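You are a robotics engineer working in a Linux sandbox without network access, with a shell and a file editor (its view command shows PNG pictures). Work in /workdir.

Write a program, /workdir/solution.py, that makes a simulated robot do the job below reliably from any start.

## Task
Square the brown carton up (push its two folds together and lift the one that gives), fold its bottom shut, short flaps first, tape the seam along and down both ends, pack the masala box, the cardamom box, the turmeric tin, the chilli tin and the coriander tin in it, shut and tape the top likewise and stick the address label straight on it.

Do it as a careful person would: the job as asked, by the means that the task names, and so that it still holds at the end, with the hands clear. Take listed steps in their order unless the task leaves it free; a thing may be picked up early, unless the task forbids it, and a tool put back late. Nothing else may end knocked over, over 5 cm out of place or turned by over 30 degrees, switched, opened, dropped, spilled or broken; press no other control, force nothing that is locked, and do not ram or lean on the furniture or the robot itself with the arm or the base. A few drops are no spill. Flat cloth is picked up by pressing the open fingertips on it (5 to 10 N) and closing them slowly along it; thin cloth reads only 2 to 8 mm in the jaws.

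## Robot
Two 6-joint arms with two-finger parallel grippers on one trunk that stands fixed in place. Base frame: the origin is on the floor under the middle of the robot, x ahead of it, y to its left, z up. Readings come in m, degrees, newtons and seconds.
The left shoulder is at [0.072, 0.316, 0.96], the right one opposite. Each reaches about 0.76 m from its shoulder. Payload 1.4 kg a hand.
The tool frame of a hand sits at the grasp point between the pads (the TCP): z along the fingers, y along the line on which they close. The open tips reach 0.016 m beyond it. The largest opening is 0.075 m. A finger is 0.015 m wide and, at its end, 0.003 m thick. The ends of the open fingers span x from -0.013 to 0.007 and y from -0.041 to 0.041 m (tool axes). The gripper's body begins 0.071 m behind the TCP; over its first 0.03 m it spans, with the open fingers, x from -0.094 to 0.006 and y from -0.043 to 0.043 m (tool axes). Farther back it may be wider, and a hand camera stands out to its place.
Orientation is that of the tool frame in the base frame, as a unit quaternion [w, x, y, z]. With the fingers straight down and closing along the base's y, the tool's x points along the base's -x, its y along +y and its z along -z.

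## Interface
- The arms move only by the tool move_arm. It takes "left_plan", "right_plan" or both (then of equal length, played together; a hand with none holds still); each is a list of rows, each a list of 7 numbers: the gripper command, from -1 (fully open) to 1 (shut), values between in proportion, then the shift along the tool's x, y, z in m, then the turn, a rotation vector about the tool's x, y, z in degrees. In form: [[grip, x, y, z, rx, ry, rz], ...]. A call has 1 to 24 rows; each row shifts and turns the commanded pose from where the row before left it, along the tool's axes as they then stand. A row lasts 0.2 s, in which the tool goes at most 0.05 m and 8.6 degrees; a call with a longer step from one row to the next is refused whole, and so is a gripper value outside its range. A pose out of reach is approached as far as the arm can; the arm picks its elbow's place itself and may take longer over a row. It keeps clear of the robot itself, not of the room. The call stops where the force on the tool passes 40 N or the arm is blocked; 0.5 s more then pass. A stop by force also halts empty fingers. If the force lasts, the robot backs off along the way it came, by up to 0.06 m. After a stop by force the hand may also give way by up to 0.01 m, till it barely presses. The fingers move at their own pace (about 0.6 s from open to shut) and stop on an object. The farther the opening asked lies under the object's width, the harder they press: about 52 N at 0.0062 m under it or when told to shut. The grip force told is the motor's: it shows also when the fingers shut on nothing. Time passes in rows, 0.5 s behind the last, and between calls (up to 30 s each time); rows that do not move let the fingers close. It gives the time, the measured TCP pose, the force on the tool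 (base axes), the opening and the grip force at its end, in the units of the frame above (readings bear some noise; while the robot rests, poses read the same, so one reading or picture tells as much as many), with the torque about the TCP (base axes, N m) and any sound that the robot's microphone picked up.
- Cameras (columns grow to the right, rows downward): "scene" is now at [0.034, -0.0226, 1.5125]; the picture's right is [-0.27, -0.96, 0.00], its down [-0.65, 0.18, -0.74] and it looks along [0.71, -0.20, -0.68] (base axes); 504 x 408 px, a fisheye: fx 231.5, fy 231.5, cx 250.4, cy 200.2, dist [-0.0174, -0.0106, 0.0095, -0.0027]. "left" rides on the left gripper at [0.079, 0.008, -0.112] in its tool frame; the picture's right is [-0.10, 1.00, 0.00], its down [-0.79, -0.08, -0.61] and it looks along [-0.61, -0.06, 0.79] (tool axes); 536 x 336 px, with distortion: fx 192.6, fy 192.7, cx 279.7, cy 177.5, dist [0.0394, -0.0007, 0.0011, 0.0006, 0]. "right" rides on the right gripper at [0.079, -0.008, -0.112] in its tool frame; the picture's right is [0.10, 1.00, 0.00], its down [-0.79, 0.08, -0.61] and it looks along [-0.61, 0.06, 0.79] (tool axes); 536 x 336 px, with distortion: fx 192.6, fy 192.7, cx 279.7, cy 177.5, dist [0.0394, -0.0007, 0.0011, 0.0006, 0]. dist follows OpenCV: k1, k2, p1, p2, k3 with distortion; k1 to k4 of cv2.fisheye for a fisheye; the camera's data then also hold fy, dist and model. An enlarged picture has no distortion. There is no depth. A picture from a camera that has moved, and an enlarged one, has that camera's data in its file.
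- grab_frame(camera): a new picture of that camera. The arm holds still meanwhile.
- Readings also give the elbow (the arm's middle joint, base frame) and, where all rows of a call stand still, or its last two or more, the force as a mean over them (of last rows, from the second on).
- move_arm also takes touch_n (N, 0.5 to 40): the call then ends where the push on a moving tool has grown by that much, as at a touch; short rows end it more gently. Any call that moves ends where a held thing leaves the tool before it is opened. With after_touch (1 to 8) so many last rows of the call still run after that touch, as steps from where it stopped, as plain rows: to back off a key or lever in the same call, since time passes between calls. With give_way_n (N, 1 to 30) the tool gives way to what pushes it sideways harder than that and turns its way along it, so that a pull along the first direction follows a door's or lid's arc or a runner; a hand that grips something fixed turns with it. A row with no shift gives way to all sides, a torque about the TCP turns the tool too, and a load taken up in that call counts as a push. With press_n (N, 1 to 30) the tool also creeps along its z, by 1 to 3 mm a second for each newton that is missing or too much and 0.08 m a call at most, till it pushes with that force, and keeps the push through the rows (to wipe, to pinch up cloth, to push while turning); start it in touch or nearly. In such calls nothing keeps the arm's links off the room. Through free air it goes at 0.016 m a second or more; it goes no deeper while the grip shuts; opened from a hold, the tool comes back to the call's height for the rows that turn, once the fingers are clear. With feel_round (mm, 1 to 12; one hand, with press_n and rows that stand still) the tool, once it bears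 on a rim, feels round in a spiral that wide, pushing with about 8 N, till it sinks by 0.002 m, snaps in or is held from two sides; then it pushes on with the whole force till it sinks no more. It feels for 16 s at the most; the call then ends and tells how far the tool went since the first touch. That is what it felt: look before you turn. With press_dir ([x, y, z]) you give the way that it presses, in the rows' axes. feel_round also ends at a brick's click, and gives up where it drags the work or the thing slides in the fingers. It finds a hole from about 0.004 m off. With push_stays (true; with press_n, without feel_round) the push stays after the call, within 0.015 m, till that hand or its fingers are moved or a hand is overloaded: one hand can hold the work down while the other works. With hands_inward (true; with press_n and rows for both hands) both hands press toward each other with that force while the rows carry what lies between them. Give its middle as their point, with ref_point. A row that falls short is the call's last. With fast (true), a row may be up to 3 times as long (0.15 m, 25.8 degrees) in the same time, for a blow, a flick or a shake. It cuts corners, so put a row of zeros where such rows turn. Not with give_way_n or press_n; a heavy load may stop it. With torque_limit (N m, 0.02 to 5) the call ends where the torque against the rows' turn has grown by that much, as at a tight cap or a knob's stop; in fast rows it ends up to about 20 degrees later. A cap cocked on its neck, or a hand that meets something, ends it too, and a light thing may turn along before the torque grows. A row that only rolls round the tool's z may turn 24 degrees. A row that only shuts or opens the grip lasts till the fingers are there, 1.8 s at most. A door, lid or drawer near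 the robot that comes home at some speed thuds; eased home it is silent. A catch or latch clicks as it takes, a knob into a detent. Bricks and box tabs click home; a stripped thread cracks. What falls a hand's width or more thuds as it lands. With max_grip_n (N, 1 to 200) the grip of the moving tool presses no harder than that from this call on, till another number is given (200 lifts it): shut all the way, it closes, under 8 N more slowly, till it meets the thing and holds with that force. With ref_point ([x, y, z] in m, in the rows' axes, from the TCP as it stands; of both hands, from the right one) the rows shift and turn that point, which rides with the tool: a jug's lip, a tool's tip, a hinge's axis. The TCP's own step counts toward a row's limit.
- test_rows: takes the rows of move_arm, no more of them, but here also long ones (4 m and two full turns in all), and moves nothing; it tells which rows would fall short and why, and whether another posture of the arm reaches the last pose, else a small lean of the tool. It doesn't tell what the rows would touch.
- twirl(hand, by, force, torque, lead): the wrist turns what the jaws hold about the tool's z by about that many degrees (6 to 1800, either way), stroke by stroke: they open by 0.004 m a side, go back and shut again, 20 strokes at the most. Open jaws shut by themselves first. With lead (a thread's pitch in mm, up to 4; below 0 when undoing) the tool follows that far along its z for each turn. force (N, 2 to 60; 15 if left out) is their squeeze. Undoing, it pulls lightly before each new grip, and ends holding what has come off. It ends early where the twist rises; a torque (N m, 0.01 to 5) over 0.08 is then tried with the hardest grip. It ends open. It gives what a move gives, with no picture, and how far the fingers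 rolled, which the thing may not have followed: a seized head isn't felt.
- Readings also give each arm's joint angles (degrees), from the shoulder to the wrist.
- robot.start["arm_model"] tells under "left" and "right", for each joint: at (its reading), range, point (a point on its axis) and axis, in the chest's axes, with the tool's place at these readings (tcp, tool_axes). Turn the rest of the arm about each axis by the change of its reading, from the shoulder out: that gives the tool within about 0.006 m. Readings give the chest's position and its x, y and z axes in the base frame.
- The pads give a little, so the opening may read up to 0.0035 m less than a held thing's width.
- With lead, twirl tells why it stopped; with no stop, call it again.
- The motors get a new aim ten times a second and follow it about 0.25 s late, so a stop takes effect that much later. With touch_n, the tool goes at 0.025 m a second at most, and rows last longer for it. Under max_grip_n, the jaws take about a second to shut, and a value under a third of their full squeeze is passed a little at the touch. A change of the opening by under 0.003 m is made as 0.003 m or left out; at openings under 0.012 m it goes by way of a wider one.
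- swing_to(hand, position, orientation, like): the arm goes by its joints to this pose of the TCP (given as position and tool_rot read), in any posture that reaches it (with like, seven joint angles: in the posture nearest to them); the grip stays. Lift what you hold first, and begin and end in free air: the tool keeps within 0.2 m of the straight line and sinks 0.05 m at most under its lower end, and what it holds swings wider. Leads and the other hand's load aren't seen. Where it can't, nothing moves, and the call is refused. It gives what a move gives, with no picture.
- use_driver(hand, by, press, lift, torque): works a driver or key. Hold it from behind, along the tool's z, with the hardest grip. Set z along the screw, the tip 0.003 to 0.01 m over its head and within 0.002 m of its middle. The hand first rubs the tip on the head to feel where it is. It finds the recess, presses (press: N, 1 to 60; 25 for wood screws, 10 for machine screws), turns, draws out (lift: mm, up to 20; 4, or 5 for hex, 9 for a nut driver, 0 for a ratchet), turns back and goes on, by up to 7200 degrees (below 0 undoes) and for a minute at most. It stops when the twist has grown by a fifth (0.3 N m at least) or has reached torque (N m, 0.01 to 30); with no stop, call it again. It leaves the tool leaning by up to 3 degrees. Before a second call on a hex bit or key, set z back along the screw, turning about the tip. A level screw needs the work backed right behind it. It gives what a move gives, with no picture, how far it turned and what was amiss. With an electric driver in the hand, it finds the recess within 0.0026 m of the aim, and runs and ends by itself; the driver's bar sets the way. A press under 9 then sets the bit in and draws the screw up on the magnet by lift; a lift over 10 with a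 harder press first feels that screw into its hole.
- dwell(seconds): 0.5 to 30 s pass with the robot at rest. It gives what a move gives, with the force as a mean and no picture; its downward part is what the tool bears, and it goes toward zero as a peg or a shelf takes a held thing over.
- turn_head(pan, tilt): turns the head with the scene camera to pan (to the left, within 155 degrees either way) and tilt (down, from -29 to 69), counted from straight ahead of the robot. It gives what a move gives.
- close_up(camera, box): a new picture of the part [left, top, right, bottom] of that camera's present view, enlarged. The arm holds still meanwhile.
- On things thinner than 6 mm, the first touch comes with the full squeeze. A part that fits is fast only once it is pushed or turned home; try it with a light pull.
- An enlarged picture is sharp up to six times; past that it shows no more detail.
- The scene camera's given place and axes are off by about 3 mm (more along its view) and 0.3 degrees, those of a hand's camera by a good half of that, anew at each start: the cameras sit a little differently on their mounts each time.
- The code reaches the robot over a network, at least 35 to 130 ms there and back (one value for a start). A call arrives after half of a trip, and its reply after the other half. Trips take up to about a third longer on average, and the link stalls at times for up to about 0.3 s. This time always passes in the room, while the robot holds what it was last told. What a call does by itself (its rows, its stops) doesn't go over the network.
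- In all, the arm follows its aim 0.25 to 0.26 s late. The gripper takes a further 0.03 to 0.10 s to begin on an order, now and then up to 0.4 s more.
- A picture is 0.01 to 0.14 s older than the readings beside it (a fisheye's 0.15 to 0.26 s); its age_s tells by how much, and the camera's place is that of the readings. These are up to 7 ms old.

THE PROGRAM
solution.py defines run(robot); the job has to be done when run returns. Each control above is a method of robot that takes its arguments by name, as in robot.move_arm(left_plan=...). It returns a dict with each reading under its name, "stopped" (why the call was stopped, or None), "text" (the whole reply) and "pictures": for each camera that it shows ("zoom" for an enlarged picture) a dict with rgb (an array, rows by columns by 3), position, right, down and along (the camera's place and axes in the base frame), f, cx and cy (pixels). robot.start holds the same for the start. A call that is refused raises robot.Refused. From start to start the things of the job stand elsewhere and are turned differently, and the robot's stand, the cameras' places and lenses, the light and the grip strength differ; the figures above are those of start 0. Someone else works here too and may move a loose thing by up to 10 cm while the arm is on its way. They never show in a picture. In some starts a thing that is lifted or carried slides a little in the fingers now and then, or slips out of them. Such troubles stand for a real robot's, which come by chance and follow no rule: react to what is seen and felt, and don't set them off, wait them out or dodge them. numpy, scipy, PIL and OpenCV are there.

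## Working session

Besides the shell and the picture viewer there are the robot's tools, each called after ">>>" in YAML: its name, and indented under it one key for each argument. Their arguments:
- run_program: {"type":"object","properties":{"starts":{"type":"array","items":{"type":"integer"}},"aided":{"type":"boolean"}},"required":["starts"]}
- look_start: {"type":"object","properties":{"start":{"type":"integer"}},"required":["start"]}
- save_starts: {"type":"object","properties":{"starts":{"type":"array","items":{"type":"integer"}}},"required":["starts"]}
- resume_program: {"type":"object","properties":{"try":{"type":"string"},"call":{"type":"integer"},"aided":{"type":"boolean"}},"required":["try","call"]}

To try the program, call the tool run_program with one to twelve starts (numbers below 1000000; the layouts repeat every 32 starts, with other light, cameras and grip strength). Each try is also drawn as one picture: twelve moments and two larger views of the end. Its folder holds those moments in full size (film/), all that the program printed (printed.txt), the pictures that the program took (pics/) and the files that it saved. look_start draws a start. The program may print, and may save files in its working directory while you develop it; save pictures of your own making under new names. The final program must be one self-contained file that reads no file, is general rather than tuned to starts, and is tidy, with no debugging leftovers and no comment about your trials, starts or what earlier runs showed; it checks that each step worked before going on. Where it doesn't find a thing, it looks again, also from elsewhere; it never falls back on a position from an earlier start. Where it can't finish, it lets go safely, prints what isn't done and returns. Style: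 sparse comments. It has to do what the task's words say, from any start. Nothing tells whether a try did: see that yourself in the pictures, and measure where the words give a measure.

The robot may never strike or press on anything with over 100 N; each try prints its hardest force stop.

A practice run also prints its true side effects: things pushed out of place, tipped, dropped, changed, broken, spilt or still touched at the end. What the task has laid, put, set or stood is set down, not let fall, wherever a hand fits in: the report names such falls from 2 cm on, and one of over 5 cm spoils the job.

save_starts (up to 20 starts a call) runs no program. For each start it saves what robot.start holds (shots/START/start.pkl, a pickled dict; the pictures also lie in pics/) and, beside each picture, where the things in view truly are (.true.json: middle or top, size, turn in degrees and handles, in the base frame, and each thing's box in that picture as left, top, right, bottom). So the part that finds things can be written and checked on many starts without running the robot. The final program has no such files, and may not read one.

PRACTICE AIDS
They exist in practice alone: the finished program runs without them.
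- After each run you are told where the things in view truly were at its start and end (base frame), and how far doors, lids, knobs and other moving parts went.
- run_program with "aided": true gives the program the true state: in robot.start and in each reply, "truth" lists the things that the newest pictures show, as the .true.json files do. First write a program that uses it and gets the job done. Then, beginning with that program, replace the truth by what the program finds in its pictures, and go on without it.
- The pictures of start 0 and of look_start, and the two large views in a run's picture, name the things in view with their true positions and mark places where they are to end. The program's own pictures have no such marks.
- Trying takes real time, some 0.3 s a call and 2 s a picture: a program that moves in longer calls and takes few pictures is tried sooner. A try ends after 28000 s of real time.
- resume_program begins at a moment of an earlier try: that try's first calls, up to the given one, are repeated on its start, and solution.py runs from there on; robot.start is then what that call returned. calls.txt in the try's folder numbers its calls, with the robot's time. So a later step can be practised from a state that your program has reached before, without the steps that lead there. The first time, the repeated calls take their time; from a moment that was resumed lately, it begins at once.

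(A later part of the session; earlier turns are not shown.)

```bash
cd /workdir/dev; cat job.py
```

```text
class Failed(Exception):
    pass


BENCH = (0.44, 0.02, 155.0)


class Box:
    """The standing carton: t runs along the seam to the robot's left, n across it away from the robot."""

    def __init__(self, x, y, yaw, rim):
        self.c, self.yaw = vec(x, y, rim), yaw
        self.t = yawed(yaw) @ X
        self.n = np.cross(self.t, Z)

    def at(self, s=0.0, w=0.0, h=0.0):
        return self.c + s * self.t + w * self.n + h * Z

    def block(self, above, around=0.0):
        high = self.c[2] + above - TABLE
        return [(self.at(h=above - high / 2), yawed(self.yaw), vec(LENGTH + around, WIDTH + around, high))]


def slab(pose, size, shift=(0, 0, 0)):
    """The block of a thing that stands on the table."""
    return vec(*pose[:2], TABLE + size[2] / 2) + yawed(pose[2]) @ shift, yawed(pose[2]), np.array(size)


def fingertip(arm, tip, R, push=None):
    """Waypoint that puts the shut fingers' tip there, pushing with that force."""
    p = tip - 0.016 * R[:, 2]
    return (*((p, R) if push is None else arm.loaded(p, R, (push, tip))), 1)


class Bench(Body):
    """Knows where things are on the table."""

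    def __init__(self, robot):
        super().__init__(robot)
        self.goods = {}
        self.gun = self.label = self.flat = None

    def rest(self, *arms):
        for a in arms or (self.L, self.R):
            p = vec(0.0, 0.54 if a is self.L else -0.44, 0.96)
            if np.linalg.norm(a.p - p) > 0.04:
                self.travel({a: (p, down(105 * a.side))})

    def back_off(self):
        """Sets down what the hands hold where it came from, and takes them clear."""
        for a in (self.L, self.R):
            a.resync()
            if a.source:
                with suppress(Upset):
                    p, R = a.source
                    self.travel({a: (p + 0.05 * Z, R)})
                    self.go(a, p, step=0.012)
            a.let_go()
        self.move({a: [(None, None, min(a.grip, opening(a.gap + 0.025)))] for a in (self.L, self.R)})
        for a in (self.L, self.R):
            with suppress(Upset):
                if self.room(a, a.q, a.gap)[0] < 0.02:
                    self.go(a, p := a.p + 0.04 * (Z - a.R[:, 2]), a.leant(p, a.R), step=0.02)
                self.rest(a)

    def persist(self, step, *args, tries=4):
        for left in range(tries, 0, -1):
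            try:
                return step(*args)
            except Upset as trouble:
                print('UPSET', step.__name__, args[:1], trouble)  #D
                self.back_off()
                if left == 1:
                    raise Failed(str(trouble))

    def without_arms(self, pic, spare=0.008):
        for a in (self.L, self.R):
            centres, radii = a.balls(a.q, a.gap, loaded=False)
            pic.cover(centres[0], radii + spare)
        return pic

    def look(self, at, half=80):
        """An enlarged picture from the head."""
        u = np.clip(self.whole.project(at), half, np.array(self.whole.rgb.shape[1::-1]) - half)
        reply = self.robot.close_up(camera='scene', box=[float(v) for v in (*(u - half), *(u + half))])
        pic = self.without_arms(Picture(reply['pictures']['zoom'], self.whole.blue, self.mount))
        shot(self, pic, reply)  #D
        return pic

    def glance(self, arm):
        reply = self.robot.grab_frame(camera=arm.name)
        pic = Picture(reply['pictures'][arm.name])
        shot(self, pic, reply)  #D
        return pic

    def on_table(self, p):
        x, low, high = self.card
        return self.edge - 0.02 < p[0] < (x - 0.01 if low - 0.02 < p[1] < high + 0.02 else 0.85) and self.ends[0] < p[1] < self.ends[1]

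    def survey(self):
        self.blocks['unseen'] = [slab((0.6, 0, 0), (0.8, 1.5, 0.09)), slab((0.8, 0, 0), (0.3, 0.6, 0.3)), slab((0.3, -0.72, 0), (1.5, 0.2, 1))]
        self.take(self.robot.turn_head(pan=0, tilt=58))
        self.rest()
        frame = self.robot.grab_frame(camera='scene')['pictures']['scene']
        self.mount = find_mount(self.without_arms(Picture(frame)))
        self.whole = Picture(frame, mount=self.mount)
        shot(self, self.whole)  #D
        self.edge, *self.ends, self.card = find_table(self.whole)
        x, low, high = self.card
        del self.blocks['unseen']
        self.blocks['card'] = [slab((x + 0.06, (low + high) / 2, 0), (0.12, high - low, 0.3))]
        upright = self.whole.mask([CORNERS * (0.08, high - low, 0.3) + (x + 0.05, (low + high) / 2, TABLE + 0.15)])
        self.drawings = cv2.dilate(upright & (self.whole.card() > 0.1), np.ones((3, 3), np.uint8))
        self.blocks['wall'] = [slab((0.3, self.ends[0] - 0.12, 0), (1.5, 0.2, 1))]
        print('table', round(self.edge, 3), np.round(self.ends, 3), np.round(self.card, 3), (1000 * self.mount).round(1))  #D
        self.see_goods(*GOODS)
        self.see_tools()
        self.see_flat()
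        self.gun_home = self.gun

    def search(self, what, places, find):
        """Looks at one place after the other till find makes something of the picture."""
        for at, half in places:
            if (found := find(self.look(vec(*at, TABLE + 0.03), half))) is not None:
                return found
            self.rest()
        raise Failed(f'{what} is not to be seen')

    def note(self, name, pose):
        size = GOODS[name][0]
        self.goods[name] = pose
        self.blocks[name] = [slab(pose, size)] if size is PACKET else [slab((*pose[:2], a), size * (1, 0.45, 1)) for a in (0, 60, 120)]

    def see_goods(self, *names):
        missing = list(names)

        def find(pic):
            for name in list(missing):
                if (pose := find_goods(pic, name, lambda p: self.on_table(p) and p[1] > -0.12)) is not None:
                    err(self, name, pose)  #D
                    self.note(name, pose)
                    missing.remove(name)
            return None if missing else True

        self.search('one of the goods', (((0.42, 0.33), 100), ((0.35, 0.5), 65), ((0.6, 0.3), 65), ((0.45, 0.05), 80)), find)

    def note_gun(self, pose):
        self.gun = pose
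        self.blocks['gun'] = [slab(pose, (0.112, 0.112, 0.058), (0.037, 0.0085, 0)), slab(pose, (0.14, 0.026, 0.042), (-0.084, -0.0178, 0)),
                              slab(pose, (0.08, 0.05, 0.058), (0.115, -0.038, 0))]

    def see_tools(self):
        def find(pic):
            gun, label = find_gun(pic, self.on_table), find_label(pic, lambda p: self.on_table(p) and p[1] < -0.1)
            if gun is not None and label is not None:
                err(self, 'red tape gun', gun), err(self, 'address label', label)  #D
                self.note_gun(gun)
                self.label = label
                self.blocks['feeder'] = [slab(label, (0.12, 0.118, 0.075), (0.026, 0, 0)), slab(label, (0.114, 0.076, 0.075))]
                return True

        self.search('the tape gun or the label', (((0.42, -0.35), 85), ((0.45, -0.35), 115)), find)

    def see_flat(self):
        self.flat = self.search('the flat carton', (((0.42, 0.04), 85), ((0.45, 0.04), 115)), lambda pic: find_flat(pic, self.on_table))
        self.tube = vec(*self.flat, 2)
        self.blocks['carton'] = [slab(self.flat, (0.253, 0.37, 0.012))]
        err(self, 'flat', self.flat)  #D


GRASP_Z = TABLE + 0.028


class Handler(Bench):
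    """Picks up and sets down the packets and tins with the left hand."""

    def best_pose(self, p, R, cost, gap, ignore, clear=0.012):
        """Index of the cheapest of these left-hand poses that is in reach, also from above, and has room."""
        L = self.L
        q, margin = L.chain.ik(p, R)
        ok = np.flatnonzero(np.minimum(margin, L.margin(p + 0.05 * Z, R)) > 4)
        cost = cost + np.abs(q[:, 5]) * 0.6
        ok = ok[np.argsort(cost[ok])][:400]
        if len(ok):
            room = self.room(L, q[ok], gap, ignore=('table', 'carton', *ignore))
            if room.max() > 0:
                return ok[np.argmin(cost[ok] + 300 * np.maximum(clear - room, 0) + 50 * (room < 0))]

    def grasp(self, name, pitches, rolls=(0,)):
        """Orientation in which to take it, and its turn against the hand; None if there is none."""
        pose = self.goods[name]
        p = vec(*pose[:2], GRASP_Z)
        if GOODS[name][0] is TIN:
            yaws = [(heading(p - self.L.chain.base) + a, 0) for a in range(-90, 91, 15)]
        else:
            yaws = [(pose[2] + k + a, abs(a) / 7) for k in (0, 180) for a in (0, -11, 11, -22, 22)]
        ways = [(yawed(y) @ rot(Y, -a) @ rot(X, r) @ down(), c + abs(a - pitches[0]) / 10 + abs(r) / 4, a)
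                for y, c in yaws for a in pitches for r in rolls]
        R, cost, pitch = (np.array(v) for v in zip(*ways))
        k = self.best_pose(np.tile(p, (len(R), 1)), R, cost, 0.075, (name,))
        return None if k is None else (R[k], pitch[k])

    def pick(self, name, way):
        L, pose = self.L, self.goods[name]
        aim, (R, pitch) = vec(*pose[:2], GRASP_Z), way
        self.travel({L: (aim + 0.055 * Z, R, -1)})
        self.settle(L, within=0.004)
        seen = find_goods(self.glance(L), name, lambda p: np.linalg.norm((p - aim)[:2]) < 0.16)
        if seen is None:
            raise Upset(f'the {name} is not under the hand')
        across = unit(R[:, 1] * (1, 1, 0))
        off = lifted(seen - aim, 0)
        print('hover', name, pitch, round(1000 * off @ across), round(1000 * off @ np.cross(across, Z)), round(wrap(seen[2] - pose[2], 180)))  #D
        if abs(off @ across) > 0.018 or np.linalg.norm(off) > 0.02 + pitch ** 2 / 60000 or abs(wrap(seen[2] - pose[2], 180)) > 15 + pitch / 3:
            raise Upset(f'the {name} has been moved')
        aim = aim + across * (off @ across)
        self.go(L, aim, step=0.014)
        self.go(L, grip=1, max_grip_n=25)
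        st(self, 'grip', L)  #D
        if not 0.03 < L.gap < 0.06:
            raise Upset(f'the {name} was missed')
        del self.blocks[name]
        L.load, L.source = np.array([[x, 0, 0.004, 0.026] for x in (-0.02, 0.02)]), (aim, R)
        self.go(L, aim + 0.045 * Z, step=0.025)

    def put(self, p, gap=0.075):
        L = self.L
        self.go(L, p + 0.008 * Z, step=0.014)
        self.go(L, p - np.clip(L.p[2] - L.cp[2], -0.004, 0.008) * Z, step=0.008)
        st(self, 'put', L)  #D
        L.let_go()
        self.go(L, grip=opening(gap))

    def set_aside(self, name, zones):
        """Moves it to a free place near the left arm that lies in none of the zones."""
        L = self.L
        old = self.goods[name]
        way = self.grasp(name, range(0, 60, 8), (0, -12, 12))
        if way is None:
            raise Failed(f'the {name} is out of reach')
        spots = np.array([(x, y, GRASP_Z) for x in np.arange(self.edge + 0.045, 0.6, 0.015) for y in np.arange(0.3, self.ends[1] - 0.05, 0.015)])
        size = 0.03 if GOODS[name][0] is TIN else 0.045
        spots = spots[np.min([outside(spots, *k) for k in zones], axis=0) > size + 0.012]
        spare = np.min([np.full(len(spots), 1.0)] + [outside(spots, *k) for n in self.goods if n != name for k in self.blocks[n]], axis=0) - size
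        reach = np.linalg.norm((spots - L.chain.base)[:, :2], axis=1)
        cost = 100 * np.maximum(0.04 - spare, 0) + 40 * np.maximum(reach - (0.44 if size < 0.04 else 0.5), 0) + 1e3 * (spare < 0.008)
        cost += 3 * np.linalg.norm(spots[:, :2] - old[:2], axis=1) + 40 * np.maximum(0.27 - reach, 0)
        ahead = heading(np.cross(way[0][:, 1], Z))
        ways = [(spots[k], yawed(y - ahead) @ way[0], cost[k], y) for k in np.argsort(cost)[:40]
                for y in heading(spots[k] - L.chain.base) + vec(0, -20, 20, -40, 40)]
        p, R, cost, yaw = (np.array(v) for v in zip(*ways))
        if (k := self.best_pose(p, R, cost, 0.075, (name,))) is None:
            raise Failed(f'there is no free place for the {name}')
        self.pick(name, way)
        self.travel({L: (p[k] + 0.045 * Z, R[k])})
        self.settle(L, within=0.004)
        self.put(p[k] - 0.001 * Z)
        self.note(name, vec(*p[k, :2], yaw[k] * (size > 0.04)))
        self.go(L, p[k] + 0.06 * Z)

    def clear(self, zones):
        for _ in range(12):
            inside = [n for n, pose in self.goods.items() if min(outside(goods_shape(n, pose)[0], *k).min() for k in zones) < -0.004]
            if not inside:
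                return
            try:
                self.set_aside(min(inside, key=lambda n: (self.grasp(n, range(0, 60, 8), (0, -12, 12)) is None, -self.goods[n][1])), zones)
            except Upset as trouble:
                print('UPSET', trouble)  #D
                self.back_off()
                self.see_goods(*self.goods)
        raise Failed('the goods could not be moved out of the way')


BENCH_ZONE = slab((0.41, 0.035, 0), (0.42, 0.47, 0.2))


class Squarer(Handler):
    """Makes a standing tube of the flat carton."""

    def flat_goal(self):
        """Where the right hand has room at the fold."""
        x = max(0.385, self.edge + 0.08)
        for y in np.arange(0, 0.16, 0.01):
            q, _ = self.R.chain.ik(vec(x + 0.01, y - 0.21, TABLE + 0.018), rot(X, -4) @ down())
            if self.room(self.R, q, 0, ignore=('table', 'carton', *GOODS))[0] > 0.016:
                break
        return vec(x, y, 0)

    def flat_zones(self):
        goal = self.flat_goal()
        way = [self.flat + (goal - self.flat) * (min(2 * s, 1), min(2 * s, 1), s) for s in np.linspace(0, 1, 9)]
        return [BENCH_ZONE, slab(goal, (0.15, 0.16, 0.2), (0.04, 0.25, 0)), slab(goal, (0.29, 0.49, 0.2), (0, 0.025, 0)),
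                *(slab(pose, (0.28, 0.4, 0.2)) for pose in way)]

    def slide_flat(self):
        """Draws the flat carton in front of the robot, under a fingertip of each hand."""
        arms = (self.L, self.R)
        for _ in range(5):
            self.see_flat()
            off = self.flat_goal() - self.flat
            if -0.025 < off[0] < 0.015 and -0.025 < off[1] < 0.008 and abs(off[2]) < 6:
                return
            self.clear(self.flat_zones())
            by = np.clip(off[2], -42, 42)

            def tip(a, s):
                return lifted(self.flat + off * min(1.6 * s, 1), TABLE + 0.008) + yawed(by * (s - 0.5)) @ vec(-0.03, 0.095 * a.side, 0)

            def press(a, s, h=0.0, force=0.0, draw=0.0):
                push = draw * unit(tip(a, s) - tip(a, s - 0.5) + 1e-6) - force * Z
                return fingertip(a, tip(a, s) + h * Z, a.leant(tip(a, s) + 0.07 * Z, down()), push)

            self.travel({a: press(a, 0, 0.04) for a in arms})
            self.settle(*arms, within=0.004)
            deep = self.feel({a: press(a, 0) for a in arms}, -Z)
            self.move({a: [press(a, s, -deep[a], 7, 3.5) for s in np.linspace(0, 1, 6)[1:]] for a in arms}, step=0.016, rest=1)
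            st(self, 'drawn')  #D
            self.move({a: [press(a, 1, -deep[a], 3), press(a, 1, 0.05)] for a in arms}, step=0.016)
            self.rest()
        raise Failed('the flat carton could not be drawn into reach')

    def see_tube(self, near):
        self.tube = self.search('the carton', ((near[:2] + (0.02, 0.05), 85), (near[:2], 115)),
< truncated lines 327-394 >
...R: [hook(120), hook(100, 0.004), hook(80, 0.01), hook(75, 0.05, 0.03)]}, step=0.016)

    def attempt(self, step, *args):
        """Runs a step whose outcome is then looked at."""
        try:
            step(*args)
            self.rest()
        except Upset as trouble:
            print('UPSET', step.__name__, trouble)  #D
            self.back_off()

    def square(self):
        lifts, bends = [(-4, 23), (-8, 26), (0, 26), (-4, 29), (-4, 26)], [136, 141, 145, 145]
        while lifts and bends:
            if self.tube[3] < 15 or self.tube[3] < 45 and np.linalg.norm((self.tube[:3] - self.flat_goal()) * (1, 1, 0.003)) > 0.06:
                self.persist(self.slide_flat)
                self.clear(self.flat_zones())
                self.attempt(self.lift_fold, *lifts.pop(0))
            else:
                self.clear([slab(self.tube, (0.15, 0.16, 0.2), (0.04, 0.24, 0)), slab(self.tube, (0.29, 0.49, 0.2), (0, 0.025, 0)), BENCH_ZONE])
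                self.attempt(self.overbend, bends.pop(0))
            self.see_tube(self.tube)
            if self.tube[3] > 78:
                return
        raise Failed('the carton does not stay square')


ROLLER = vec(0.1425, -0.0505, 0)
CARRY_GRIP = (vec(-0.085, -0.0178, 0.026), down())
TAPE_GRIP = (vec(-0.047, -0.0178, 0.027), rot(Y, -15) @ tool(-Z, X))
GUN_BALLS = np.array([(x, -0.0178, 0.029, 0.017) for x in np.linspace(-0.14, -0.03, 6)]
                     + [(0.037 + 0.04 * np.cos(a), 0.0085 + 0.04 * np.sin(a), z, 0.015) for a in np.linspace(0, 6, 12) for z in (0.014, 0.044)]
                     + [(x, y, z, 0.012) for x, y in ((0.1425, -0.0505), (0.12, -0.04), (0.1, -0.03)) for z in (0.011, 0.047)])


def gun_hold(pose, grip, h=0.0):
    return vec(*pose[:2], TABLE + h) + yawed(pose[2]) @ grip[0], yawed(pose[2]) @ grip[1]


class Gunner(Squarer):
    """Handles the tape gun with the right hand."""

    def parking(self):
        """A place for the gun, clear of the carton, at which the hand can take it either way round."""
        poses = np.array([(x, y, a) for x in np.arange(0.3, 0.5, 0.015) for y in np.arange(-0.3, -0.12, 0.015) for a in range(-75, -24, 5)])
        holds = [[np.array(v) for v in zip(*(gun_hold(k, grip, h) for k in poses))] for grip in (CARRY_GRIP, TAPE_GRIP) for h in (0, 0.065)]
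        margin = np.min([self.R.margin(*hold) for hold in holds], axis=0)
        balls = np.array([placed([GUN_BALLS[:, :3]], k)[0] for k in poses])
        spare = [np.min([(outside(balls, *k) - GUN_BALLS[:, 3]).min(1) for k in blocks], axis=0) for blocks in
                 (self.blocks['feeder'] + self.blocks['card'], Box(*BENCH, TABLE + HEIGHT).block(0) + self.blocks['carton'])]
        inboard = balls[:, 6:, 0].min(1) - self.edge
        worth = np.min([margin / 6, spare[0] / 0.016, spare[1] / 0.035, inboard / 0.012], axis=0)
        print('parking', poses[worth.argmax()], worth.max().round(2))  #D
        if worth.max() < 0.3:
            raise Failed('there is no room for the tape gun')
        return poses[worth.argmax()]

    def take_gun(self, grip):
        R = self.R
        self.rest(R)
        self.see_tools()
        p, Rg = gun_hold(self.gun, grip)
        if min(R.margin(p, Rg), R.margin(p + 0.06 * Z, Rg)) < 0:
            raise Failed('the tape gun is out of reach')
        self.travel({R: (p + 0.06 * Z, Rg, -1)})
        self.settle(R)
        pic = self.without_arms(self.glance(R), 0.002)
        seen = find_gun(pic, lambda q: True, [self.gun])
        off = None if seen is None else Rg.T @ (gun_hold(seen, grip)[0] - p)
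        print('gun hover', seen is not None and ((1000 * off).round(), round(wrap(seen[2] - self.gun[2]), 1)))  #D
        if off is None or np.linalg.norm(off) > 0.022 or abs(wrap(seen[2] - self.gun[2])) > 12:
            raise Upset('the tape gun has been moved')
        p = p + 0.7 * off[1] * Rg[:, 1]
        self.go(R, p, step=0.012)
        self.go(R, grip=1, max_grip_n=200)
        st(self, 'gun', R)  #D
        if not 0.015 < R.gap < 0.04:
            raise Upset('the tape gun was missed')
        del self.blocks['gun']
        R.load, R.source = np.c_[(GUN_BALLS[:, :3] - grip[0]) @ grip[1], GUN_BALLS[:, 3]], (p, Rg)
        self.go(R, p + 0.06 * Z, step=0.02)

    def lay_gun(self, pose, grip):
        R = self.R
        p, Rg = gun_hold(pose, grip)
        self.travel({R: (p + 0.055 * Z, Rg)})
        self.settle(R, within=0.003)
        self.go(R, p - 0.001 * Z, step=0.01, rest=1)
        st(self, 'laid', R)  #D
        R.let_go()
        self.go(R, grip=-1)
        self.note_gun(pose)
        self.go(R, p + 0.07 * Z, step=0.025)

    def move_gun(self, pose):
        self.take_gun(CARRY_GRIP)
        self.lay_gun(pose, CARRY_GRIP)

    def park_gun(self):
        self.park = self.parking()
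        self.persist(self.move_gun, self.park)


UPSIDE_RIM, RIM = TABLE + HEIGHT + FLAP, TABLE + HEIGHT


def flap_hold(yaw, pitch):
    """The right hand on a flap that leads off toward yaw, pitched down."""
    F = yawed(yaw) @ rot(Y, pitch)
    z = F @ yawed(35) @ X
    return tool(z, np.cross(z, F[:, 2]))


class Folder(Gunner):
    """Stands the carton up, folds its flaps and turns it over."""

    def see_box(self, rim, flaps, near=None):
        near = vec(*self.box.c[:2], self.box.yaw) if near is None else np.array(near)
        pose = self.search('the carton', ((near[:2] + (0.04, 0), 75), (near[:2], 115)),
                           lambda pic: find_box(pic.ignore(self.whole, self.drawings), near, rim, flaps))
        self.box, self.shear, self.flaps = Box(*pose[:3], rim), pose[3], pose[4:]
        self.blocks['carton'] = self.box.block(FLAP * sincos(min(abs(self.flaps)))[1], 0.01 - 2 * FLAP * min(sincos(min(self.flaps))[0], 0))
        err(self, 'box', pose), tr(self, 'now')  #D

    def take_flap(self, edge, yaw, pitch):
        R, hold, lying = self.R, flap_hold(yaw, pitch), pitch < 45
        g = edge + 0.014 * (yawed(yaw) @ X if lying else -Z)
        self.travel({R: (g - 0.055 * hold[:, 2], hold, opening(0.05))})
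        self.settle(R, within=0.003)
        self.go(R, g + 0.008 * lying * Z, step=0.012)
        self.move({R: [(g + h * lying * Z, hold, grip) for h, grip in ((0.013, 0.4), (0.019, 0.9), (0.021, 1))]}, max_grip_n=200, rest=2)
        st(self, 'flap', R), tr(self, 'now', 'brown carton')  #D
        if not 0.0008 < R.gap < 0.008:
            raise Upset('the flap was missed')
        return g

    def stand_up(self, edge, yaw, end):
        """Takes the lying carton by the edge of its upper flap and raises it till it hangs over end."""
        g = self.take_flap(edge, yaw, 22)
        top = max(g[2] + 0.07, end[2] + 0.04)
        steps = ((0.1, g[2] + 0.035, 24), (0.35, (g[2] + 2 * top) / 3, 32), (0.6, top, 48), (0.85, top, 68), (1, end[2] + 0.012, 88))
        self.move({self.R: [(lifted(g + (end - g) * s, z), flap_hold(yaw + (-25 - yaw) * s, pitch)) for s, z, pitch in steps]}, step=0.016, turn=5)

    def set_down(self, edge, yaw):
        """Sets the hanging carton down with the held flap's edge there, facing yaw."""
        R, hold = self.R, flap_hold(yaw, 88)
        self.go(R, edge + 0.012 * Z, hold, step=0.016, turn=6)
        self.settle(R, within=0.004)
        self.go(R, edge - 0.016 * Z, step=0.008)
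        st(self, 'set', R), tr(self, 'now', 'brown carton')  #D
        self.go(R, grip=opening(0.04))
        self.blocks['carton'] = Box(*BENCH, edge[2]).block(0, 0.01)
        self.go(R, R.cp - 0.05 * hold[:, 2])
        self.rest()

    def stand_tube(self):
        self.rest()
        self.see_tube(self.tube)
        s, c = sincos(self.tube[3])
        edge = vec(*self.tube[:2], TABLE + 0.002) + yawed(self.tube[2]) @ vec(-HEIGHT / 2 - FLAP, 0.085 - WIDTH * c, WIDTH * s)
        goal = Box(*BENCH, UPSIDE_RIM)
        self.stand_up(edge, self.tube[2], vec(0.44, 0.01, UPSIDE_RIM + FLAP))
        self.set_down(goal.at(-0.01, -WIDTH / 2, FLAP), heading(-goal.n))
        self.see_box(UPSIDE_RIM, (0, 0, 0, 0), BENCH)

    def shear_back(self):
        """Holds both long flaps, carries the tube to its place and bends it a little past square."""
        L, R = self.L, self.R
        now, goal = vec(*self.box.c[:2], self.box.yaw, self.shear), vec(*BENCH, -np.clip(0.9 * self.shear + 7 * np.sign(self.shear), -35, 35))

        def holds(pose, back=0.0, gap=0.0):
            box = Box(*pose[:3], UPSIDE_RIM + FLAP - 0.016)
            half = (WIDTH / 2 + 0.001) * yawed(-pose[3]) @ box.n
            hands = {L: (box.c + half, tool(-Z - 0.6 * box.t, box.t)), R: (box.c - half, flap_hold(box.yaw - 270, 90))}
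            return {a: (p - back * Q[:, 2], Q, opening(gap)) for a, (p, Q) in hands.items()}

        def play(*way, **options):
            self.move({a: [w[a] for w in way] for a in (L, R)}, **options)

        self.travel(holds(now, 0.055, 0.045))
        self.settle(L, R, within=0.003)
        play(holds(now, 0, 0.045), step=0.014)
        play(holds(now), max_grip_n=200)
        st(self, 'both'), tr(self, 'now', 'brown carton')  #D
        if not all(0.0008 < a.gap < 0.008 for a in (L, R)):
            raise Upset('a flap was missed')
        play(*(holds(now + (goal - now) * s) for s in (0.25, 0.5, 0.75, 1)), step=0.012, turn=4, rest=3)
        st(self, 'bent'), tr(self, 'now', 'brown carton')  #D
        play(holds((*BENCH, 0)), step=0.012, rest=1)
        play(holds((*BENCH, 0), 0, 0.035))
        self.blocks['carton'] = Box(*BENCH, UPSIDE_RIM).block(FLAP, 0.01)
        play(holds((*BENCH, 0), 0.055, 0.035))

    def true_tube(self):
        for _ in range(4):
            if abs(self.shear) < 3.5 and np.linalg.norm(self.box.c[:2] - BENCH[:2]) < 0.015 and abs(self.box.yaw - BENCH[2]) < 5:
                return
            self.attempt(self.shear_back)
            self.see_box(UPSIDE_RIM, (0, 0, 0, 0))
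        if abs(self.shear) > 7:
            raise Failed('the carton does not stay square')

    def crease(self, end):
        """Pinches a short flap and tips it in. A mere push would shear the open tube flat."""
        R, box = self.R, self.box

        def hold(angle, back=0.0, gap=0.0):
            s, c = sincos(angle)
            along = c * Z - s * end * box.t
            Q = tool(0.75 * box.n - along, -box.n)
            return box.at(end * LENGTH / 2, 0.01, -0.004) + 0.062 * along - back * Q[:, 2], Q, opening(gap)

        start = self.flaps[int(end < 0)]
        self.travel({R: hold(start, 0.055, 0.045)})
        self.settle(R, within=0.003)
        self.go(R, *hold(start, 0, 0.045), step=0.014)
        self.go(R, grip=1, max_grip_n=200)
        if not 0.0008 < R.gap < 0.008:
            raise Upset('a flap was missed')
        self.move({R: [hold(a) for a in np.linspace(start, 65, 5)[1:]]}, turn=5, rest=1)
        st(self, 'crease', R), tr(self, 'now', 'brown carton')  #D
        self.move({R: [hold(50), hold(35), hold(35, 0, 0.03)]}, turn=5, rest=1)
        self.go(R, *hold(30, 0.06, 0.03))
        tr(self, 'now', 'brown carton')  #D

    def crease_flaps(self):
        for _ in range(5):
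            if min(self.flaps[:2]) > 20:
                return
            self.attempt(self.crease, 1 if self.flaps[0] <= 20 else -1)
            self.see_box(UPSIDE_RIM, (15, 15, 0, 0))
        raise Failed('the short flaps do not fold')

    def flap_pose(self, arm, short, angle, face=1, force=0.0):
        """The shut fingertips on the flap of that arm's side, from outside (face 1) or from inside."""
        t, n = self.box.t, self.box.n
        inward = -arm.side * (t if short else n)
        hinge = self.box.c - inward * (LENGTH if short else WIDTH) / 2
        if short and arm.side > 0:
            R = tool(-Z + np.interp(angle, (30, 120), (0.7, 0.45)) * inward, t)
        elif short:
            R, hinge = tool(-Z + np.interp(angle, (-30, 0, 120), (0.95, 0.75, 0.45)) * n, -n), hinge - 0.015 * n
        elif arm.side > 0:
            R, hinge = tool(-Z + 0.8 * inward - 0.7 * t, t), hinge - np.interp(angle, (0, 45), (0, 0.035)) * t
        else:
            R = tool(-Z + 0.6 * inward - 0.1 * t, t)
        s, c = sincos(angle)
        along, normal = s * inward + c * Z, face * (s * Z - c * inward)
        tip = hinge + 0.056 * along + 0.006 * normal
        if face * angle < 0:
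            tip = hinge + FLAP * along - 0.02 * Z - 0.006 * face * inward
        return fingertip(arm, tip, arm.leant(tip - 0.016 * R[:, 2], R, 2), -force * normal)

    def bar_pose(self, h):
        """The slanted back of the right fingers level over both short flaps."""
        R = rot(self.box.t, -5) @ tool(-Z - 0.79 * self.box.t, -self.box.t)
        return self.box.at(-0.058, -0.027, h) - R @ vec(-0.005, 0, 0.016), R, 1

    def reach_flaps(self, arms, short, angle, face=1):
        goal = {a: self.flap_pose(a, short, angle, face) for a in arms}
        over = {a: lifted(p, self.box.c[2] + 0.11) for a, (p, R, _) in goal.items()}
        self.travel({a: (over[a], a.leant(over[a], goal[a][1]), 1) for a in arms})
        self.settle(*arms, within=0.004)
        self.move({a: [goal[a]] for a in arms}, step=0.02)

    def sweep(self, arms, short, start, end, face=1, force=0.0):
        angles = np.linspace(start, end, 2 + int(abs(end - start) / 15))[1:]
        self.move({a: [self.flap_pose(a, short, k, face, force) for k in angles] for a in arms}, step=0.016, rest=int(force > 0))

    def rise(self, *arms):
        self.move({a: [(p := lifted(a.cp, self.box.c[2] + 0.11), a.leant(p, a.cR))] for a in arms})

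    def shut_flaps(self):
        L, R, box = self.L, self.R, self.box
        start = min(self.flaps[:2]) - 15
        self.reach_flaps((L, R), True, start)
        self.sweep((L, R), True, start, 125, force=2)
        tr(self, 'now', 'brown carton')  #D
        self.sweep((L, R), True, 125, 50)
        self.rise(L, R)
        tr(self, 'now', 'brown carton')  #D
        start = min(self.flaps[2:]) - 20
        self.reach_flaps((L,), False, start)
        self.travel({R: self.bar_pose(0.1)})
        self.move({R: [self.bar_pose(0.05)]})
        self.settle(R)
        self.move({R: [self.bar_pose(-0.004)]}, step=0.012, rest=1)
        tr(self, 'now', 'brown carton')  #D
        self.sweep((L,), False, start, 54, force=3)
        st(self, 'long'), tr(self, 'now', 'brown carton')  #D
        self.move({R: [self.bar_pose(0.055)]}, step=0.025)
        self.move({R: [self.bar_pose(0.085), self.bar_pose(0.12)], L: [self.flap_pose(L, False, a, 1, 3) for a in (62, 80)]}, step=0.02)
        tr(self, 'now', 'brown carton')  #D
        self.blocks['carton'] = box.block(0.07, 0.01)
        self.reach_flaps((R,), False, start)
        self.sweep((R,), False, start, 80, force=3)
        self.sweep((L, R), False, 80, 93, force=3)
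        st(self, 'shut'), tr(self, 'now', 'brown carton')  #D
        self.sweep((L, R), False, 93, 35)
        self.rise(L, R)
        self.blocks['carton'] = box.block(0.055, 0.01)
        self.rest()
        self.see_box(box.c[2], (90, 90, 50, 50))
```

```bash
cd /workdir/dev; sed -n 322,398p job.py; cat see.py
```

```text
            self.rest()
        raise Failed('the flat carton could not be drawn into reach')

    def see_tube(self, near):
        self.tube = self.search('the carton', ((near[:2] + (0.02, 0.05), 85), (near[:2], 115)),
                                lambda pic: find_tube(pic.ignore(self.whole, self.drawings), near))
        s, c = sincos(self.tube[3])
        self.blocks['carton'] = [slab(self.tube, (0.253, LENGTH + WIDTH * abs(c), WIDTH * s + 0.005), (0, 0.075 - 0.075 * c, 0))]
        err(self, 'tube', self.tube)  #D

    def backstop(self, pose, force, off=0.0, h=0.0):
        """The left fingertip on the table at the fold that stays down."""
        F = yawed(pose[2])
        tip = vec(*pose[:2], self.floor + h) + F @ vec(0, 0.187 + off, 0)
        return fingertip(self.L, tip, F @ rot(X, -48) @ rot(Y, -5) @ down(), F @ vec(0, -force, -7 * (force > 0)))

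    def lift_fold(self, tilt, squeeze):
        """Pushes the folds together and raises the right one."""
        L, R, pose = self.L, self.R, self.flat
        F = yawed(pose[2])
        fold, self.floor = vec(*pose[:2], TABLE) - 0.187 * F[:, 1], TABLE

        def push(force, inward, up, lean, onto=0.0):
            tip = fold + F @ vec(0, inward, up)
            return fingertip(R, tip, R.leant(tip + 0.016 * Z, F @ rot(X, lean) @ rot(Y, -5) @ down()), F @ vec(0, force, -onto))

        def arc(angle, force):
            s, c = sincos(angle)
            return push(force, WIDTH * (1 - c), WIDTH * s - 0.004, 10)

        self.travel({L: self.backstop(pose, 0, 0.018, 0.03), R: push(0, -0.016, 0.04, 6)})
        self.settle(L, R)
        deep = self.feel({L: self.backstop(pose, 0, 0.018), R: push(0, -0.016, 0, tilt)}, -Z)
        self.floor, fold = TABLE - deep[L], fold - deep[R] * Z
        self.move({L: [self.backstop(pose, 7)], R: [push(7, 0, 0, tilt, 3)]}, step=0.006, rest=1)
        print('deep', deep.values()), st(self, 'touch')  #D
        fold = fold + F[:, 1] * ((R.tip - fold) @ F[:, 1])
        pose = pose + F[:, 1] * ((L.tip - lifted(pose, 0)) @ F[:, 1] - 0.187)
        self.move({L: [self.backstop(pose, f) for f in (14, squeeze, squeeze, squeeze)],
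                   R: [push(14, 0, 0.015, tilt), push(squeeze, 0, 0.02, tilt), push(squeeze, 0, 0.022, tilt + 6), push(squeeze, 0, 0.025, tilt + 12)]},
                  step=0.005, turn=2, rest=1, strict=False)
        st(self, 'squeezed'), tr(self, 'now', 'brown carton')  #D
        angles = (22, 38, 55, 72, 88, 72, 55, 40)
        self.move({L: [self.backstop(pose, 6)] * len(angles), R: [arc(a, 8 if k < 2 else 4) for k, a in enumerate(angles)]}, step=0.014)
        tr(self, 'now', 'brown carton')  #D
        self.move({L: [self.backstop(pose, 0, 0.015, 0.004), self.backstop(pose, 0, 0.05, 0.07)], R: [push(0, -0.01, 0.075, 10), push(0, -0.02, 0.16, 10)]}, step=0.02)

    def overbend(self, most):
        """Shears the tube past square, so that it springs back to square."""
        L, R, pose = self.L, self.R, self.tube.copy()
        F = yawed(pose[2])

        def hook(angle, h=0.0, back=0.0, push=(0, 0, 0)):
            s, c = sincos(angle)
            corner = vec(*pose[:2], TABLE) + F @ vec(0, -0.037 - WIDTH * c - back, WIDTH * s + np.interp(angle, (50, 80), (0, 0.0065)) + h)
            Rh = R.leant(corner + vec(0, 0.02, 0.02), F @ rot(X, np.interp(angle, (70, 110), (30, 20))) @ rot(Y, -10) @ down(), 3)
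            ahead, up = Rh[:, 1] @ F[:, 1], Rh[2, 1]
            upper = corner + 0.042 * (ahead + up * min(c / s, up / ahead)) * F[:, 1]
            return (*R.loaded(upper - Rh @ vec(0, 0.021, 0.016), Rh, (F @ push, corner)), opening(0.042))

        start = np.clip(pose[3], 18, 90)
        self.travel({L: self.backstop(pose, 0, 0.025, 0.03), R: hook(start, 0.035, 0.03)})
        self.settle(L, R)
        self.move({L: [self.backstop(pose, 0, 0.02, 0.002), self.backstop(pose, 0, 0, 0.002)], R: [hook(start, 0, 0.03), hook(start, 0, 0.006)]}, step=0.01)
        angles = np.linspace(start, 100, 5)[1:]
        self.move({L: [self.backstop(pose, 3)] * 4, R: [hook(a, push=(0, 3, -np.interp(a, (50, 90), (0, 10)))) for a in angles]}, step=0.014, rest=1)
        st(self, 'hooked'), tr(self, 'now', 'brown carton')  #D
        pose[:3] += F[:, 1] * np.clip((L.tip - lifted(pose, 0)) @ F[:, 1] - 0.187, 0, 0.02)
        self.move({L: [self.backstop(pose, 0, 0.04, 0.03), self.backstop(pose, 0, 0.13, 0.12)]})
        self.rest(L)
        self.move({R: [hook(a, push=(0, 1, -10)) for a in np.linspace(100, most, 5)[1:]]}, step=0.012, rest=8)
        st(self, 'over', R), tr(self, 'now', 'brown carton')  #D
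        self.move({R: [hook(120), hook(100, 0.004), hook(80, 0.01), hook(75, 0.05, 0.03)]}, step=0.016)

    def attempt(self, step, *args):
        """Runs a step whose outcome is then looked at."""
        try:


LENGTH, WIDTH, HEIGHT, FLAP = 0.22, 0.15, 0.101, 0.076
BLUE = vec(86, 103, 117)
PACKET, TIN = vec(0.085, 0.048, 0.036), vec(0.054, 0.054, 0.041)
GOODS = {'masala box': (PACKET, 13, 29, 0.47), 'cardamom box': (PACKET, 155, 192, 0.37), 'turmeric tin': (TIN, 39, 56, 0.56),
         'chilli tin': (TIN, -14, 12, 0.48), 'coriander tin': (TIN, 66, 125, 0.3)}
LABEL = vec(0.114, 0.076, 0.0)
LABEL_Z = TABLE + 0.075
CORNERS = np.array([[i, j, k] for i in (-0.5, 0.5) for j in (-0.5, 0.5) for k in (-0.5, 0.5)])
RING = np.array([[np.cos(a) / 2, np.sin(a) / 2, k] for a in np.linspace(0, 2 * np.pi, 20, endpoint=False) for k in (-0.5, 0.5)])


def placed(parts, pose, z=TABLE):
    """Point sets of a thing's convex parts, taken from its own frame to the pose x, y, yaw."""
    return [p @ yawed(pose[2]).T + (pose[0], pose[1], z) for p in parts]


class Picture(View):
    """A view whose colours are balanced on the table's blue."""

    def __init__(self, pic, blue=None, mount=np.zeros(6)):
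        super().__init__(pic)
        self.o, self.R = self.o + mount[:3], Rot.from_rotvec(mount[3:]).as_matrix() @ self.R
        self.blue = self.table_colour() if blue is None else blue
        rgb = (cv2.GaussianBlur(self.rgb, (0, 0), 0.7) * (BLUE / self.blue)).astype(np.float32)
        self.hue, self.sat, self.val = cv2.split(cv2.cvtColor(rgb / 255, cv2.COLOR_RGB2HSV))
        r, g, b = cv2.split(np.log(rgb + 4))
        self.warm = r - b
        tint = np.log(BLUE + 4)
        off = np.hypot(r - b - tint[0] + tint[2], 1.5 * (g - b - tint[1] + tint[2]))
        self.table = (np.clip(1.9 - off / 0.11, 0, 1) * (self.val > 0.14)).astype(np.float32)
        self.free = np.ones(self.val.shape, np.float32)

    def cover(self, centres, radii):
        """Leaves out of all fits what these balls hide."""
        for c, r in zip(centres, radii):
            if (c - self.o) @ self.R[:, 2] > 0.02:
                rim = self.project(c + 2 * r * (RING[::2] * (1, 1, 0)) @ tool(c - self.o, self.R[:, 1]).T)
                cv2.fillConvexPoly(self.free, np.clip(rim, -5000, 5000).astype(np.int32), 0)

    def ignore(self, other, mask):
        """Leaves out of all fits what the mask marks in another picture from the same place."""
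        h, w = self.free.shape
        uv = other.project(self.o + self.rays(np.stack(np.meshgrid(np.arange(0, w, 3), np.arange(0, h, 3)), -1) + 1))
        self.free *= 1 - cv2.resize(cv2.remap(mask.astype(np.float32), uv.astype(np.float32), None, cv2.INTER_LINEAR), (w, h))
        return self

    def table_colour(self):
        h, w = self.rgb.shape[:2]
        u = self.project([(x, y, TABLE) for x in np.arange(0.33, 0.86, 0.01) for y in np.arange(-0.58, 0.62, 0.01)
                          if (vec(x, y, TABLE) - self.o) @ self.R[:, 2] > 0.05]).astype(int)
        u = u[(u >= 0).all(1) & (u < (w, h)).all(1)]
        seen = cv2.blur(self.rgb, (3, 3))[u[:, 1], u[:, 0]] + 1.0
        seen = seen[seen[:, 1] > 0.7 * np.median(seen[:, 1])]
        cold = seen[:, 2] / seen[:, 0]
        return np.median(seen[cold > 0.9 * np.percentile(cold, 80)], 0)

    def coloured(self, low, high, sat):
        return ((self.hue - low) % 360 < high - low) & (self.sat > sat) & (self.val > 0.13)

    def card(self):
        """Speaks for cardboard (1) or for bare table (-1) at each pixel."""
        return (np.clip(self.warm / 0.12 - 1, 0, 1) * self.coloured(18, 65, 0.1) - self.table).astype(np.float32)

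    def mask(self, parts):
        mask = np.zeros(self.rgb.shape[:2], np.uint8)
        for part in parts:
            cv2.fillConvexPoly(mask, cv2.convexHull(np.clip(self.project(part) * 16, -1e5, 1e5).astype(np.int32)), 1, shift=4)
        return mask

    def share(self, score, parts):
        return cv2.mean(score.astype(np.float32), self.mask(parts) & (self.free > 0))[0]

    def fit(self, score, shape, guesses, steps, rounds=5):
        """The parameters whose outline takes in the most score."""
        score = score.astype(np.float32) * self.free

        def gain(x):
            mask = self.mask(shape(x))
            return cv2.mean(score, mask)[0] * cv2.countNonZero(mask)

        best, x = max(((gain(g), np.array(g, float)) for g in guesses), key=lambda k: k[0])
        moves = np.diag(steps)[np.array(steps) > 0]
        moves = [*moves, *(0.7 * (a + s * b) for i, a in enumerate(moves[:4]) for b in moves[:i] for s in (-1, 1))]
        for size in 0.5 ** np.arange(rounds):
            for _ in range(12):
                before = best
                for d in (s * size * m for m in moves for s in (-1, 1)):
                    if (g := gain(x + d)) > best:
                        best, x = g, x + d
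                if best == before:
                    break
        return x

    def blobs(self, mask, z, join=5):
        """Area in square metres and place of each patch of the mask, if it lies level at height z; the largest first."""
        grown = cv2.dilate(mask.astype(np.uint8), np.ones((join, join), np.uint8))
        count, index = cv2.connectedComponents(grown)
        found = []
        for k in np.flatnonzero(np.bincount(index[mask], minlength=count) > 12):
            uv = np.argwhere((index == k) & mask)[:, ::-1]
            p = self.on_plane(uv.mean(0), z)
            if self.rays(uv.mean(0))[2] < 0:
                d = p - self.o
                found.append((len(uv) * (d @ self.R[:, 2]) ** 3 / self.K[0, 0] ** 2 / -d[2], p))
        return sorted(found, key=lambda k: -k[0])


PLATE = (0.156, -0.0745, 0.412, -0.409, 0.89)


def find_mount(pic):
    """The head camera's error in place and turn, from the edges of the robot's own base plate."""
    front, back, left, right, z = PLATE
    marks = [((x, y, z), d) for x, d in ((front, X), (back, -X)) for y in np.linspace(-0.39, 0.39, 36) if x > 0 or abs(y) > 0.12]
    marks += [((x, y, z), d) for y, d in ((left, Y), (right, -Y)) for x in np.linspace(-0.066, 0.148, 28)]
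    at, out = (np.array(m) for m in zip(*(m for m in marks if pic.free[tuple(pic.project(m[0]).astype(int)[::-1])])))
    k = np.arange(-0.022, 0.0221, 0.0005)
    uv = pic.project(at[:, None] + k[:, None] * out[:, None]).astype(np.float32)
    line = cv2.remap(pic.rgb.astype(np.float32).sum(2), uv, None, cv2.INTER_LINEAR)
    rise = np.clip(line[:, 12:] - line[:, :-12], 0.01, None) ** 4
    rays = at + out * (rise @ k[6:-6] / rise.sum(1))[:, None] - pic.o

    def misses(m):
        d, o = Rot.from_rotvec(m[3:]).apply(rays), pic.o + m[:3]
        off = ((o + d * (z - o[2]) / d[:, 2:] - at) * out).sum(1) / 0.0008
        return np.r_[np.sign(off) * np.sqrt(np.log1p(off ** 2)), m / (0.003, 0.003, 0.004, 0.004, 0.004, 0.004)]

    return least_squares(misses, np.zeros(6), x_scale=0.003).x


def find_table(pic):
    """The table's front edge, its right and left ends, and the foot of the card that stands on it."""
    xs, ys = np.arange(0.1, 1.2, 0.004), np.arange(-1.0, 1.0, 0.004)
    uv = pic.project(np.stack([*np.meshgrid(xs, ys, indexing='ij'), np.full((len(xs), len(ys)), TABLE)], -1))
    top = cv2.remap((pic.table * (pic.val > 0.25)).astype(np.float32), uv.astype(np.float32), None, cv2.INTER_LINEAR) > 0.5
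    index = cv2.connectedComponents(cv2.morphologyEx(top.astype(np.uint8), cv2.MORPH_OPEN, np.ones((3, 3), np.uint8)))[1]
    top = index == np.bincount(index[index > 0]).argmax()
    front, back = xs[top.sum(1) > 70][[0, -1]]
    right, left = ys[top.sum(0) > 50][[0, -1]]
    seen_to = (top * xs[:, None]).max(0)
    hidden = (seen_to < back - 0.08) & (ys > right + 0.1) & (ys < left - 0.1)
    if hidden.sum() < 20:
        return front + 0.005, right, left, (back, 0.0, 0.01)
    foot = np.percentile(seen_to[hidden], 40)
    return front + 0.005, right, left, (foot, *ys[hidden & (seen_to < foot + 0.045)][[0, -1]])


def goods_shape(name, pose):
    size = GOODS[name][0]
    return placed([(RING if size is TIN else CORNERS) * size], pose, TABLE + size[2] / 2)


def find_goods(pic, name, where):
    """Pose of a packet or tin that stands on the table at a place that where accepts."""
    size, *colour = GOODS[name]
    own = pic.coloured(*colour)
    score = np.where(own, 2, 0.7 * (pic.val > 0.3) - 1.4 * pic.table - 0.8 * (pic.card() > 0.5))
    found = []
    for area, p in pic.blobs(own, TABLE + 0.025, 9)[:6]:
        if 0.0002 < area < 0.009 and where(p):
            guesses = [(*p[:2], a) for a in (range(0, 180, 15) if size is PACKET else [0])]
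            pose = pic.fit(score, lambda x: goods_shape(name, x), guesses, (0.008, 0.008, 10 * (size is PACKET)))
            found.append((pic.share(score, goods_shape(name, pose)), pose))
    fits, pose = max(found, key=lambda k: k[0], default=(0, None))
    return pose if fits > 0.45 else None


GUN_RED = [RING * (0.072, 0.072, 0.002) + (0.037, 0.0085, 0.056), CORNERS * (0.118, 0.023, 0.022) + (-0.0927, -0.0178, 0.029)]
GUN_ROLL = [RING * (0.11, 0.11, 0.048) + (0.037, 0.0085, 0.029)]


def find_gun(pic, where, guesses=None):
    red, roll = pic.coloured(-14, 14, 0.5), pic.coloured(20, 48, 0.58)
    score = red - 0.5 * pic.table - 0.5 * roll
    guesses = guesses or [(*(p - yawed(a) @ part.mean(0))[:2], a) for area, p in pic.blobs(red, TABLE + 0.05)[:4] if area > 0.001 and where(p)
                          for part in GUN_RED for a in range(0, 360, 8)]
    if guesses:
        pose = pic.fit(score, lambda x: placed(GUN_RED, x), guesses, (0.008, 0.008, 4))
        if pic.share(score, placed(GUN_RED, pose)) > 0.4:
            return pose


def find_label(pic, where):
    """Pose of the label on its feeder; the yaw points from its free end into the feeder."""
    white = (pic.val > 0.5) & (pic.sat < 0.2)
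    dark = (pic.val < 0.32) & (pic.sat < 0.3)
    score = cv2.morphologyEx(white.astype(np.uint8), cv2.MORPH_CLOSE, np.ones((5, 5), np.uint8)) * 1.5 - 0.5
    guesses = [(*p[:2], a) for area, p in pic.blobs(white, LABEL_Z) if 0.003 < area < 0.012 and where(p) for a in range(0, 180, 10)]
    if guesses:
        pose = pic.fit(score, lambda x: placed([CORNERS * LABEL], x, LABEL_Z), guesses, (0.006, 0.006, 4))
        if pic.share(score, placed([CORNERS * LABEL], pose, LABEL_Z)) > 0.5:
            ends = [pic.share(dark, placed([CORNERS * (0.02, 0.1, 0) + s * 0.072 * X], pose, LABEL_Z)) for s in (1, -1)]
            return vec(*pose[:2], wrap(pose[2] + 180 * (ends[1] > ends[0] + 0.2 or pose[2] > 90 and ends[0] < ends[1] + 0.2)))


FLAT = [CORNERS * (HEIGHT + 2 * FLAP, LENGTH + WIDTH - 0.002, 0.004) + 0.006 * Z]


def find_flat(pic, where):
    """Pose of the flat carton; with yaw 0 the fold that lifts is on the right."""
    score = pic.card() - 1.5 * pic.coloured(0, 60, 0.62)
    guesses = [(*p[:2], a) for area, p in pic.blobs(score > 0.5, TABLE) if area > 0.03 and where(p) for a in range(-90, 90, 10)]
    if guesses:
        pose = pic.fit(score, lambda x: placed(FLAT, x), guesses, (0.016, 0.016, 5), 6)
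        slots = [min(pic.share(pic.val, placed([CORNERS * (0.05, 0.003, 0) + (x, y, 0.01)], pose)) for y in s * np.arange(0.023, 0.048, 0.002))
                 for s in (1, -1) for x in (-0.09, 0.09)]
        if pic.share(score, placed(FLAT, pose)) > 0.4:
            return vec(*pose[:2], wrap(pose[2] + 180 * (sum(slots[2:]) < 0.85 * sum(slots[:2]))))


def tube_shape(pose):
    """The carton on its long wall, with the short walls raised by pose[3]; x, y and yaw are those that it had when flat."""
    s, c = sincos(pose[3])
    ends = ((LENGTH + WIDTH) / 2, (WIDTH - LENGTH) / 2)
    return placed([np.array([(x, y - up * WIDTH * c + 0.0015 * np.sign(y), up * (WIDTH * s + 0.004))
                             for x in (-HEIGHT / 2 - FLAP, HEIGHT / 2 + FLAP) for y in ends for up in (0, 1)])], pose)


def carton_places(pic, score, z, near):
    return [p for area, p in pic.blobs(score * pic.free > 0.5, z)[:2] if area > 0.01 and np.linalg.norm(p[:2] - near[:2]) < 0.3]


def find_tube(pic, near):
    score = pic.card() - 1.5 * pic.coloured(0, 60, 0.62)
    places = [near, *(p + d * Y for p in carton_places(pic, score, TABLE + 0.05, near) for d in (-0.06, -0.03, 0))]
    guesses = [(*p[:2], near[2] + turn, a) for p in places for turn in (-10, 0, 10) for a in range(2, 100, 14)]
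    pose = pic.fit(score, lambda x: tube_shape((*x[:3], min(x[3], 100))), guesses, (0.012, 0.012, 4, 6))
    return pose if pic.share(score, tube_shape(pose)) > 0.5 else None


def box_shape(pose, rim):
    """The standing carton: x, y, yaw, its shear, and how far the flaps lean in (short left and right, long far and near)."""
    long, short = (LENGTH / 2 + 0.002) * X, yawed(-pose[3]) @ Y * -(WIDTH / 2 + 0.002)
    parts = [] if rim > TABLE + 0.15 else [np.array([i * long + j * short for i in (-1, 1) for j in (-1, 1)])]
    for angle, middle, half in zip(pose[4:], (long, -long, short, -short), (short, -short, -long, long)):
        s, c = sincos(min(angle, 90))
        lean, top = FLAP * (c * Z - s * unit(np.cross(Z, half))), (rim - TABLE) * Z
        parts.append(np.array([middle + k * half + h for k in (-1, 1) for h in (0 * Z, top)]))
        parts.append(np.array([middle + k * half + top + h for k in (-0.98, 0.98) for h in (0 * Z, lean)]))
    return placed(parts, pose)


def find_box(pic, near, rim, flaps):
    brown = np.clip(pic.card(), 0, 1)
    score = 2 * brown - np.clip(pic.val / 0.15 - 0.6, 0, 1) - 2 * pic.coloured(-20, 18, 0.5)
    places = [near, *carton_places(pic, score, (rim + TABLE) / 2 + 0.02, near)]
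    guesses = [(*p[:2], near[2] + turn, 0, *flaps) for p in places for turn in range(-45, 46, 15)]
    loose = max(flaps) < 30 and rim > TABLE + 0.15
    pose = pic.fit(score, lambda x: box_shape(x, rim), guesses, (0.012, 0.012, 5, 6 * loose, 0, 0, 0, 0), 3)
    pose = pic.fit(score, lambda x: box_shape(x, rim), [pose], (0.004, 0.004, 2, 2 * loose, *(10 * (a < 60) for a in flaps)), 4)
    return pose if pic.share(score, box_shape(pose, rim)) > 0.5 else None
```

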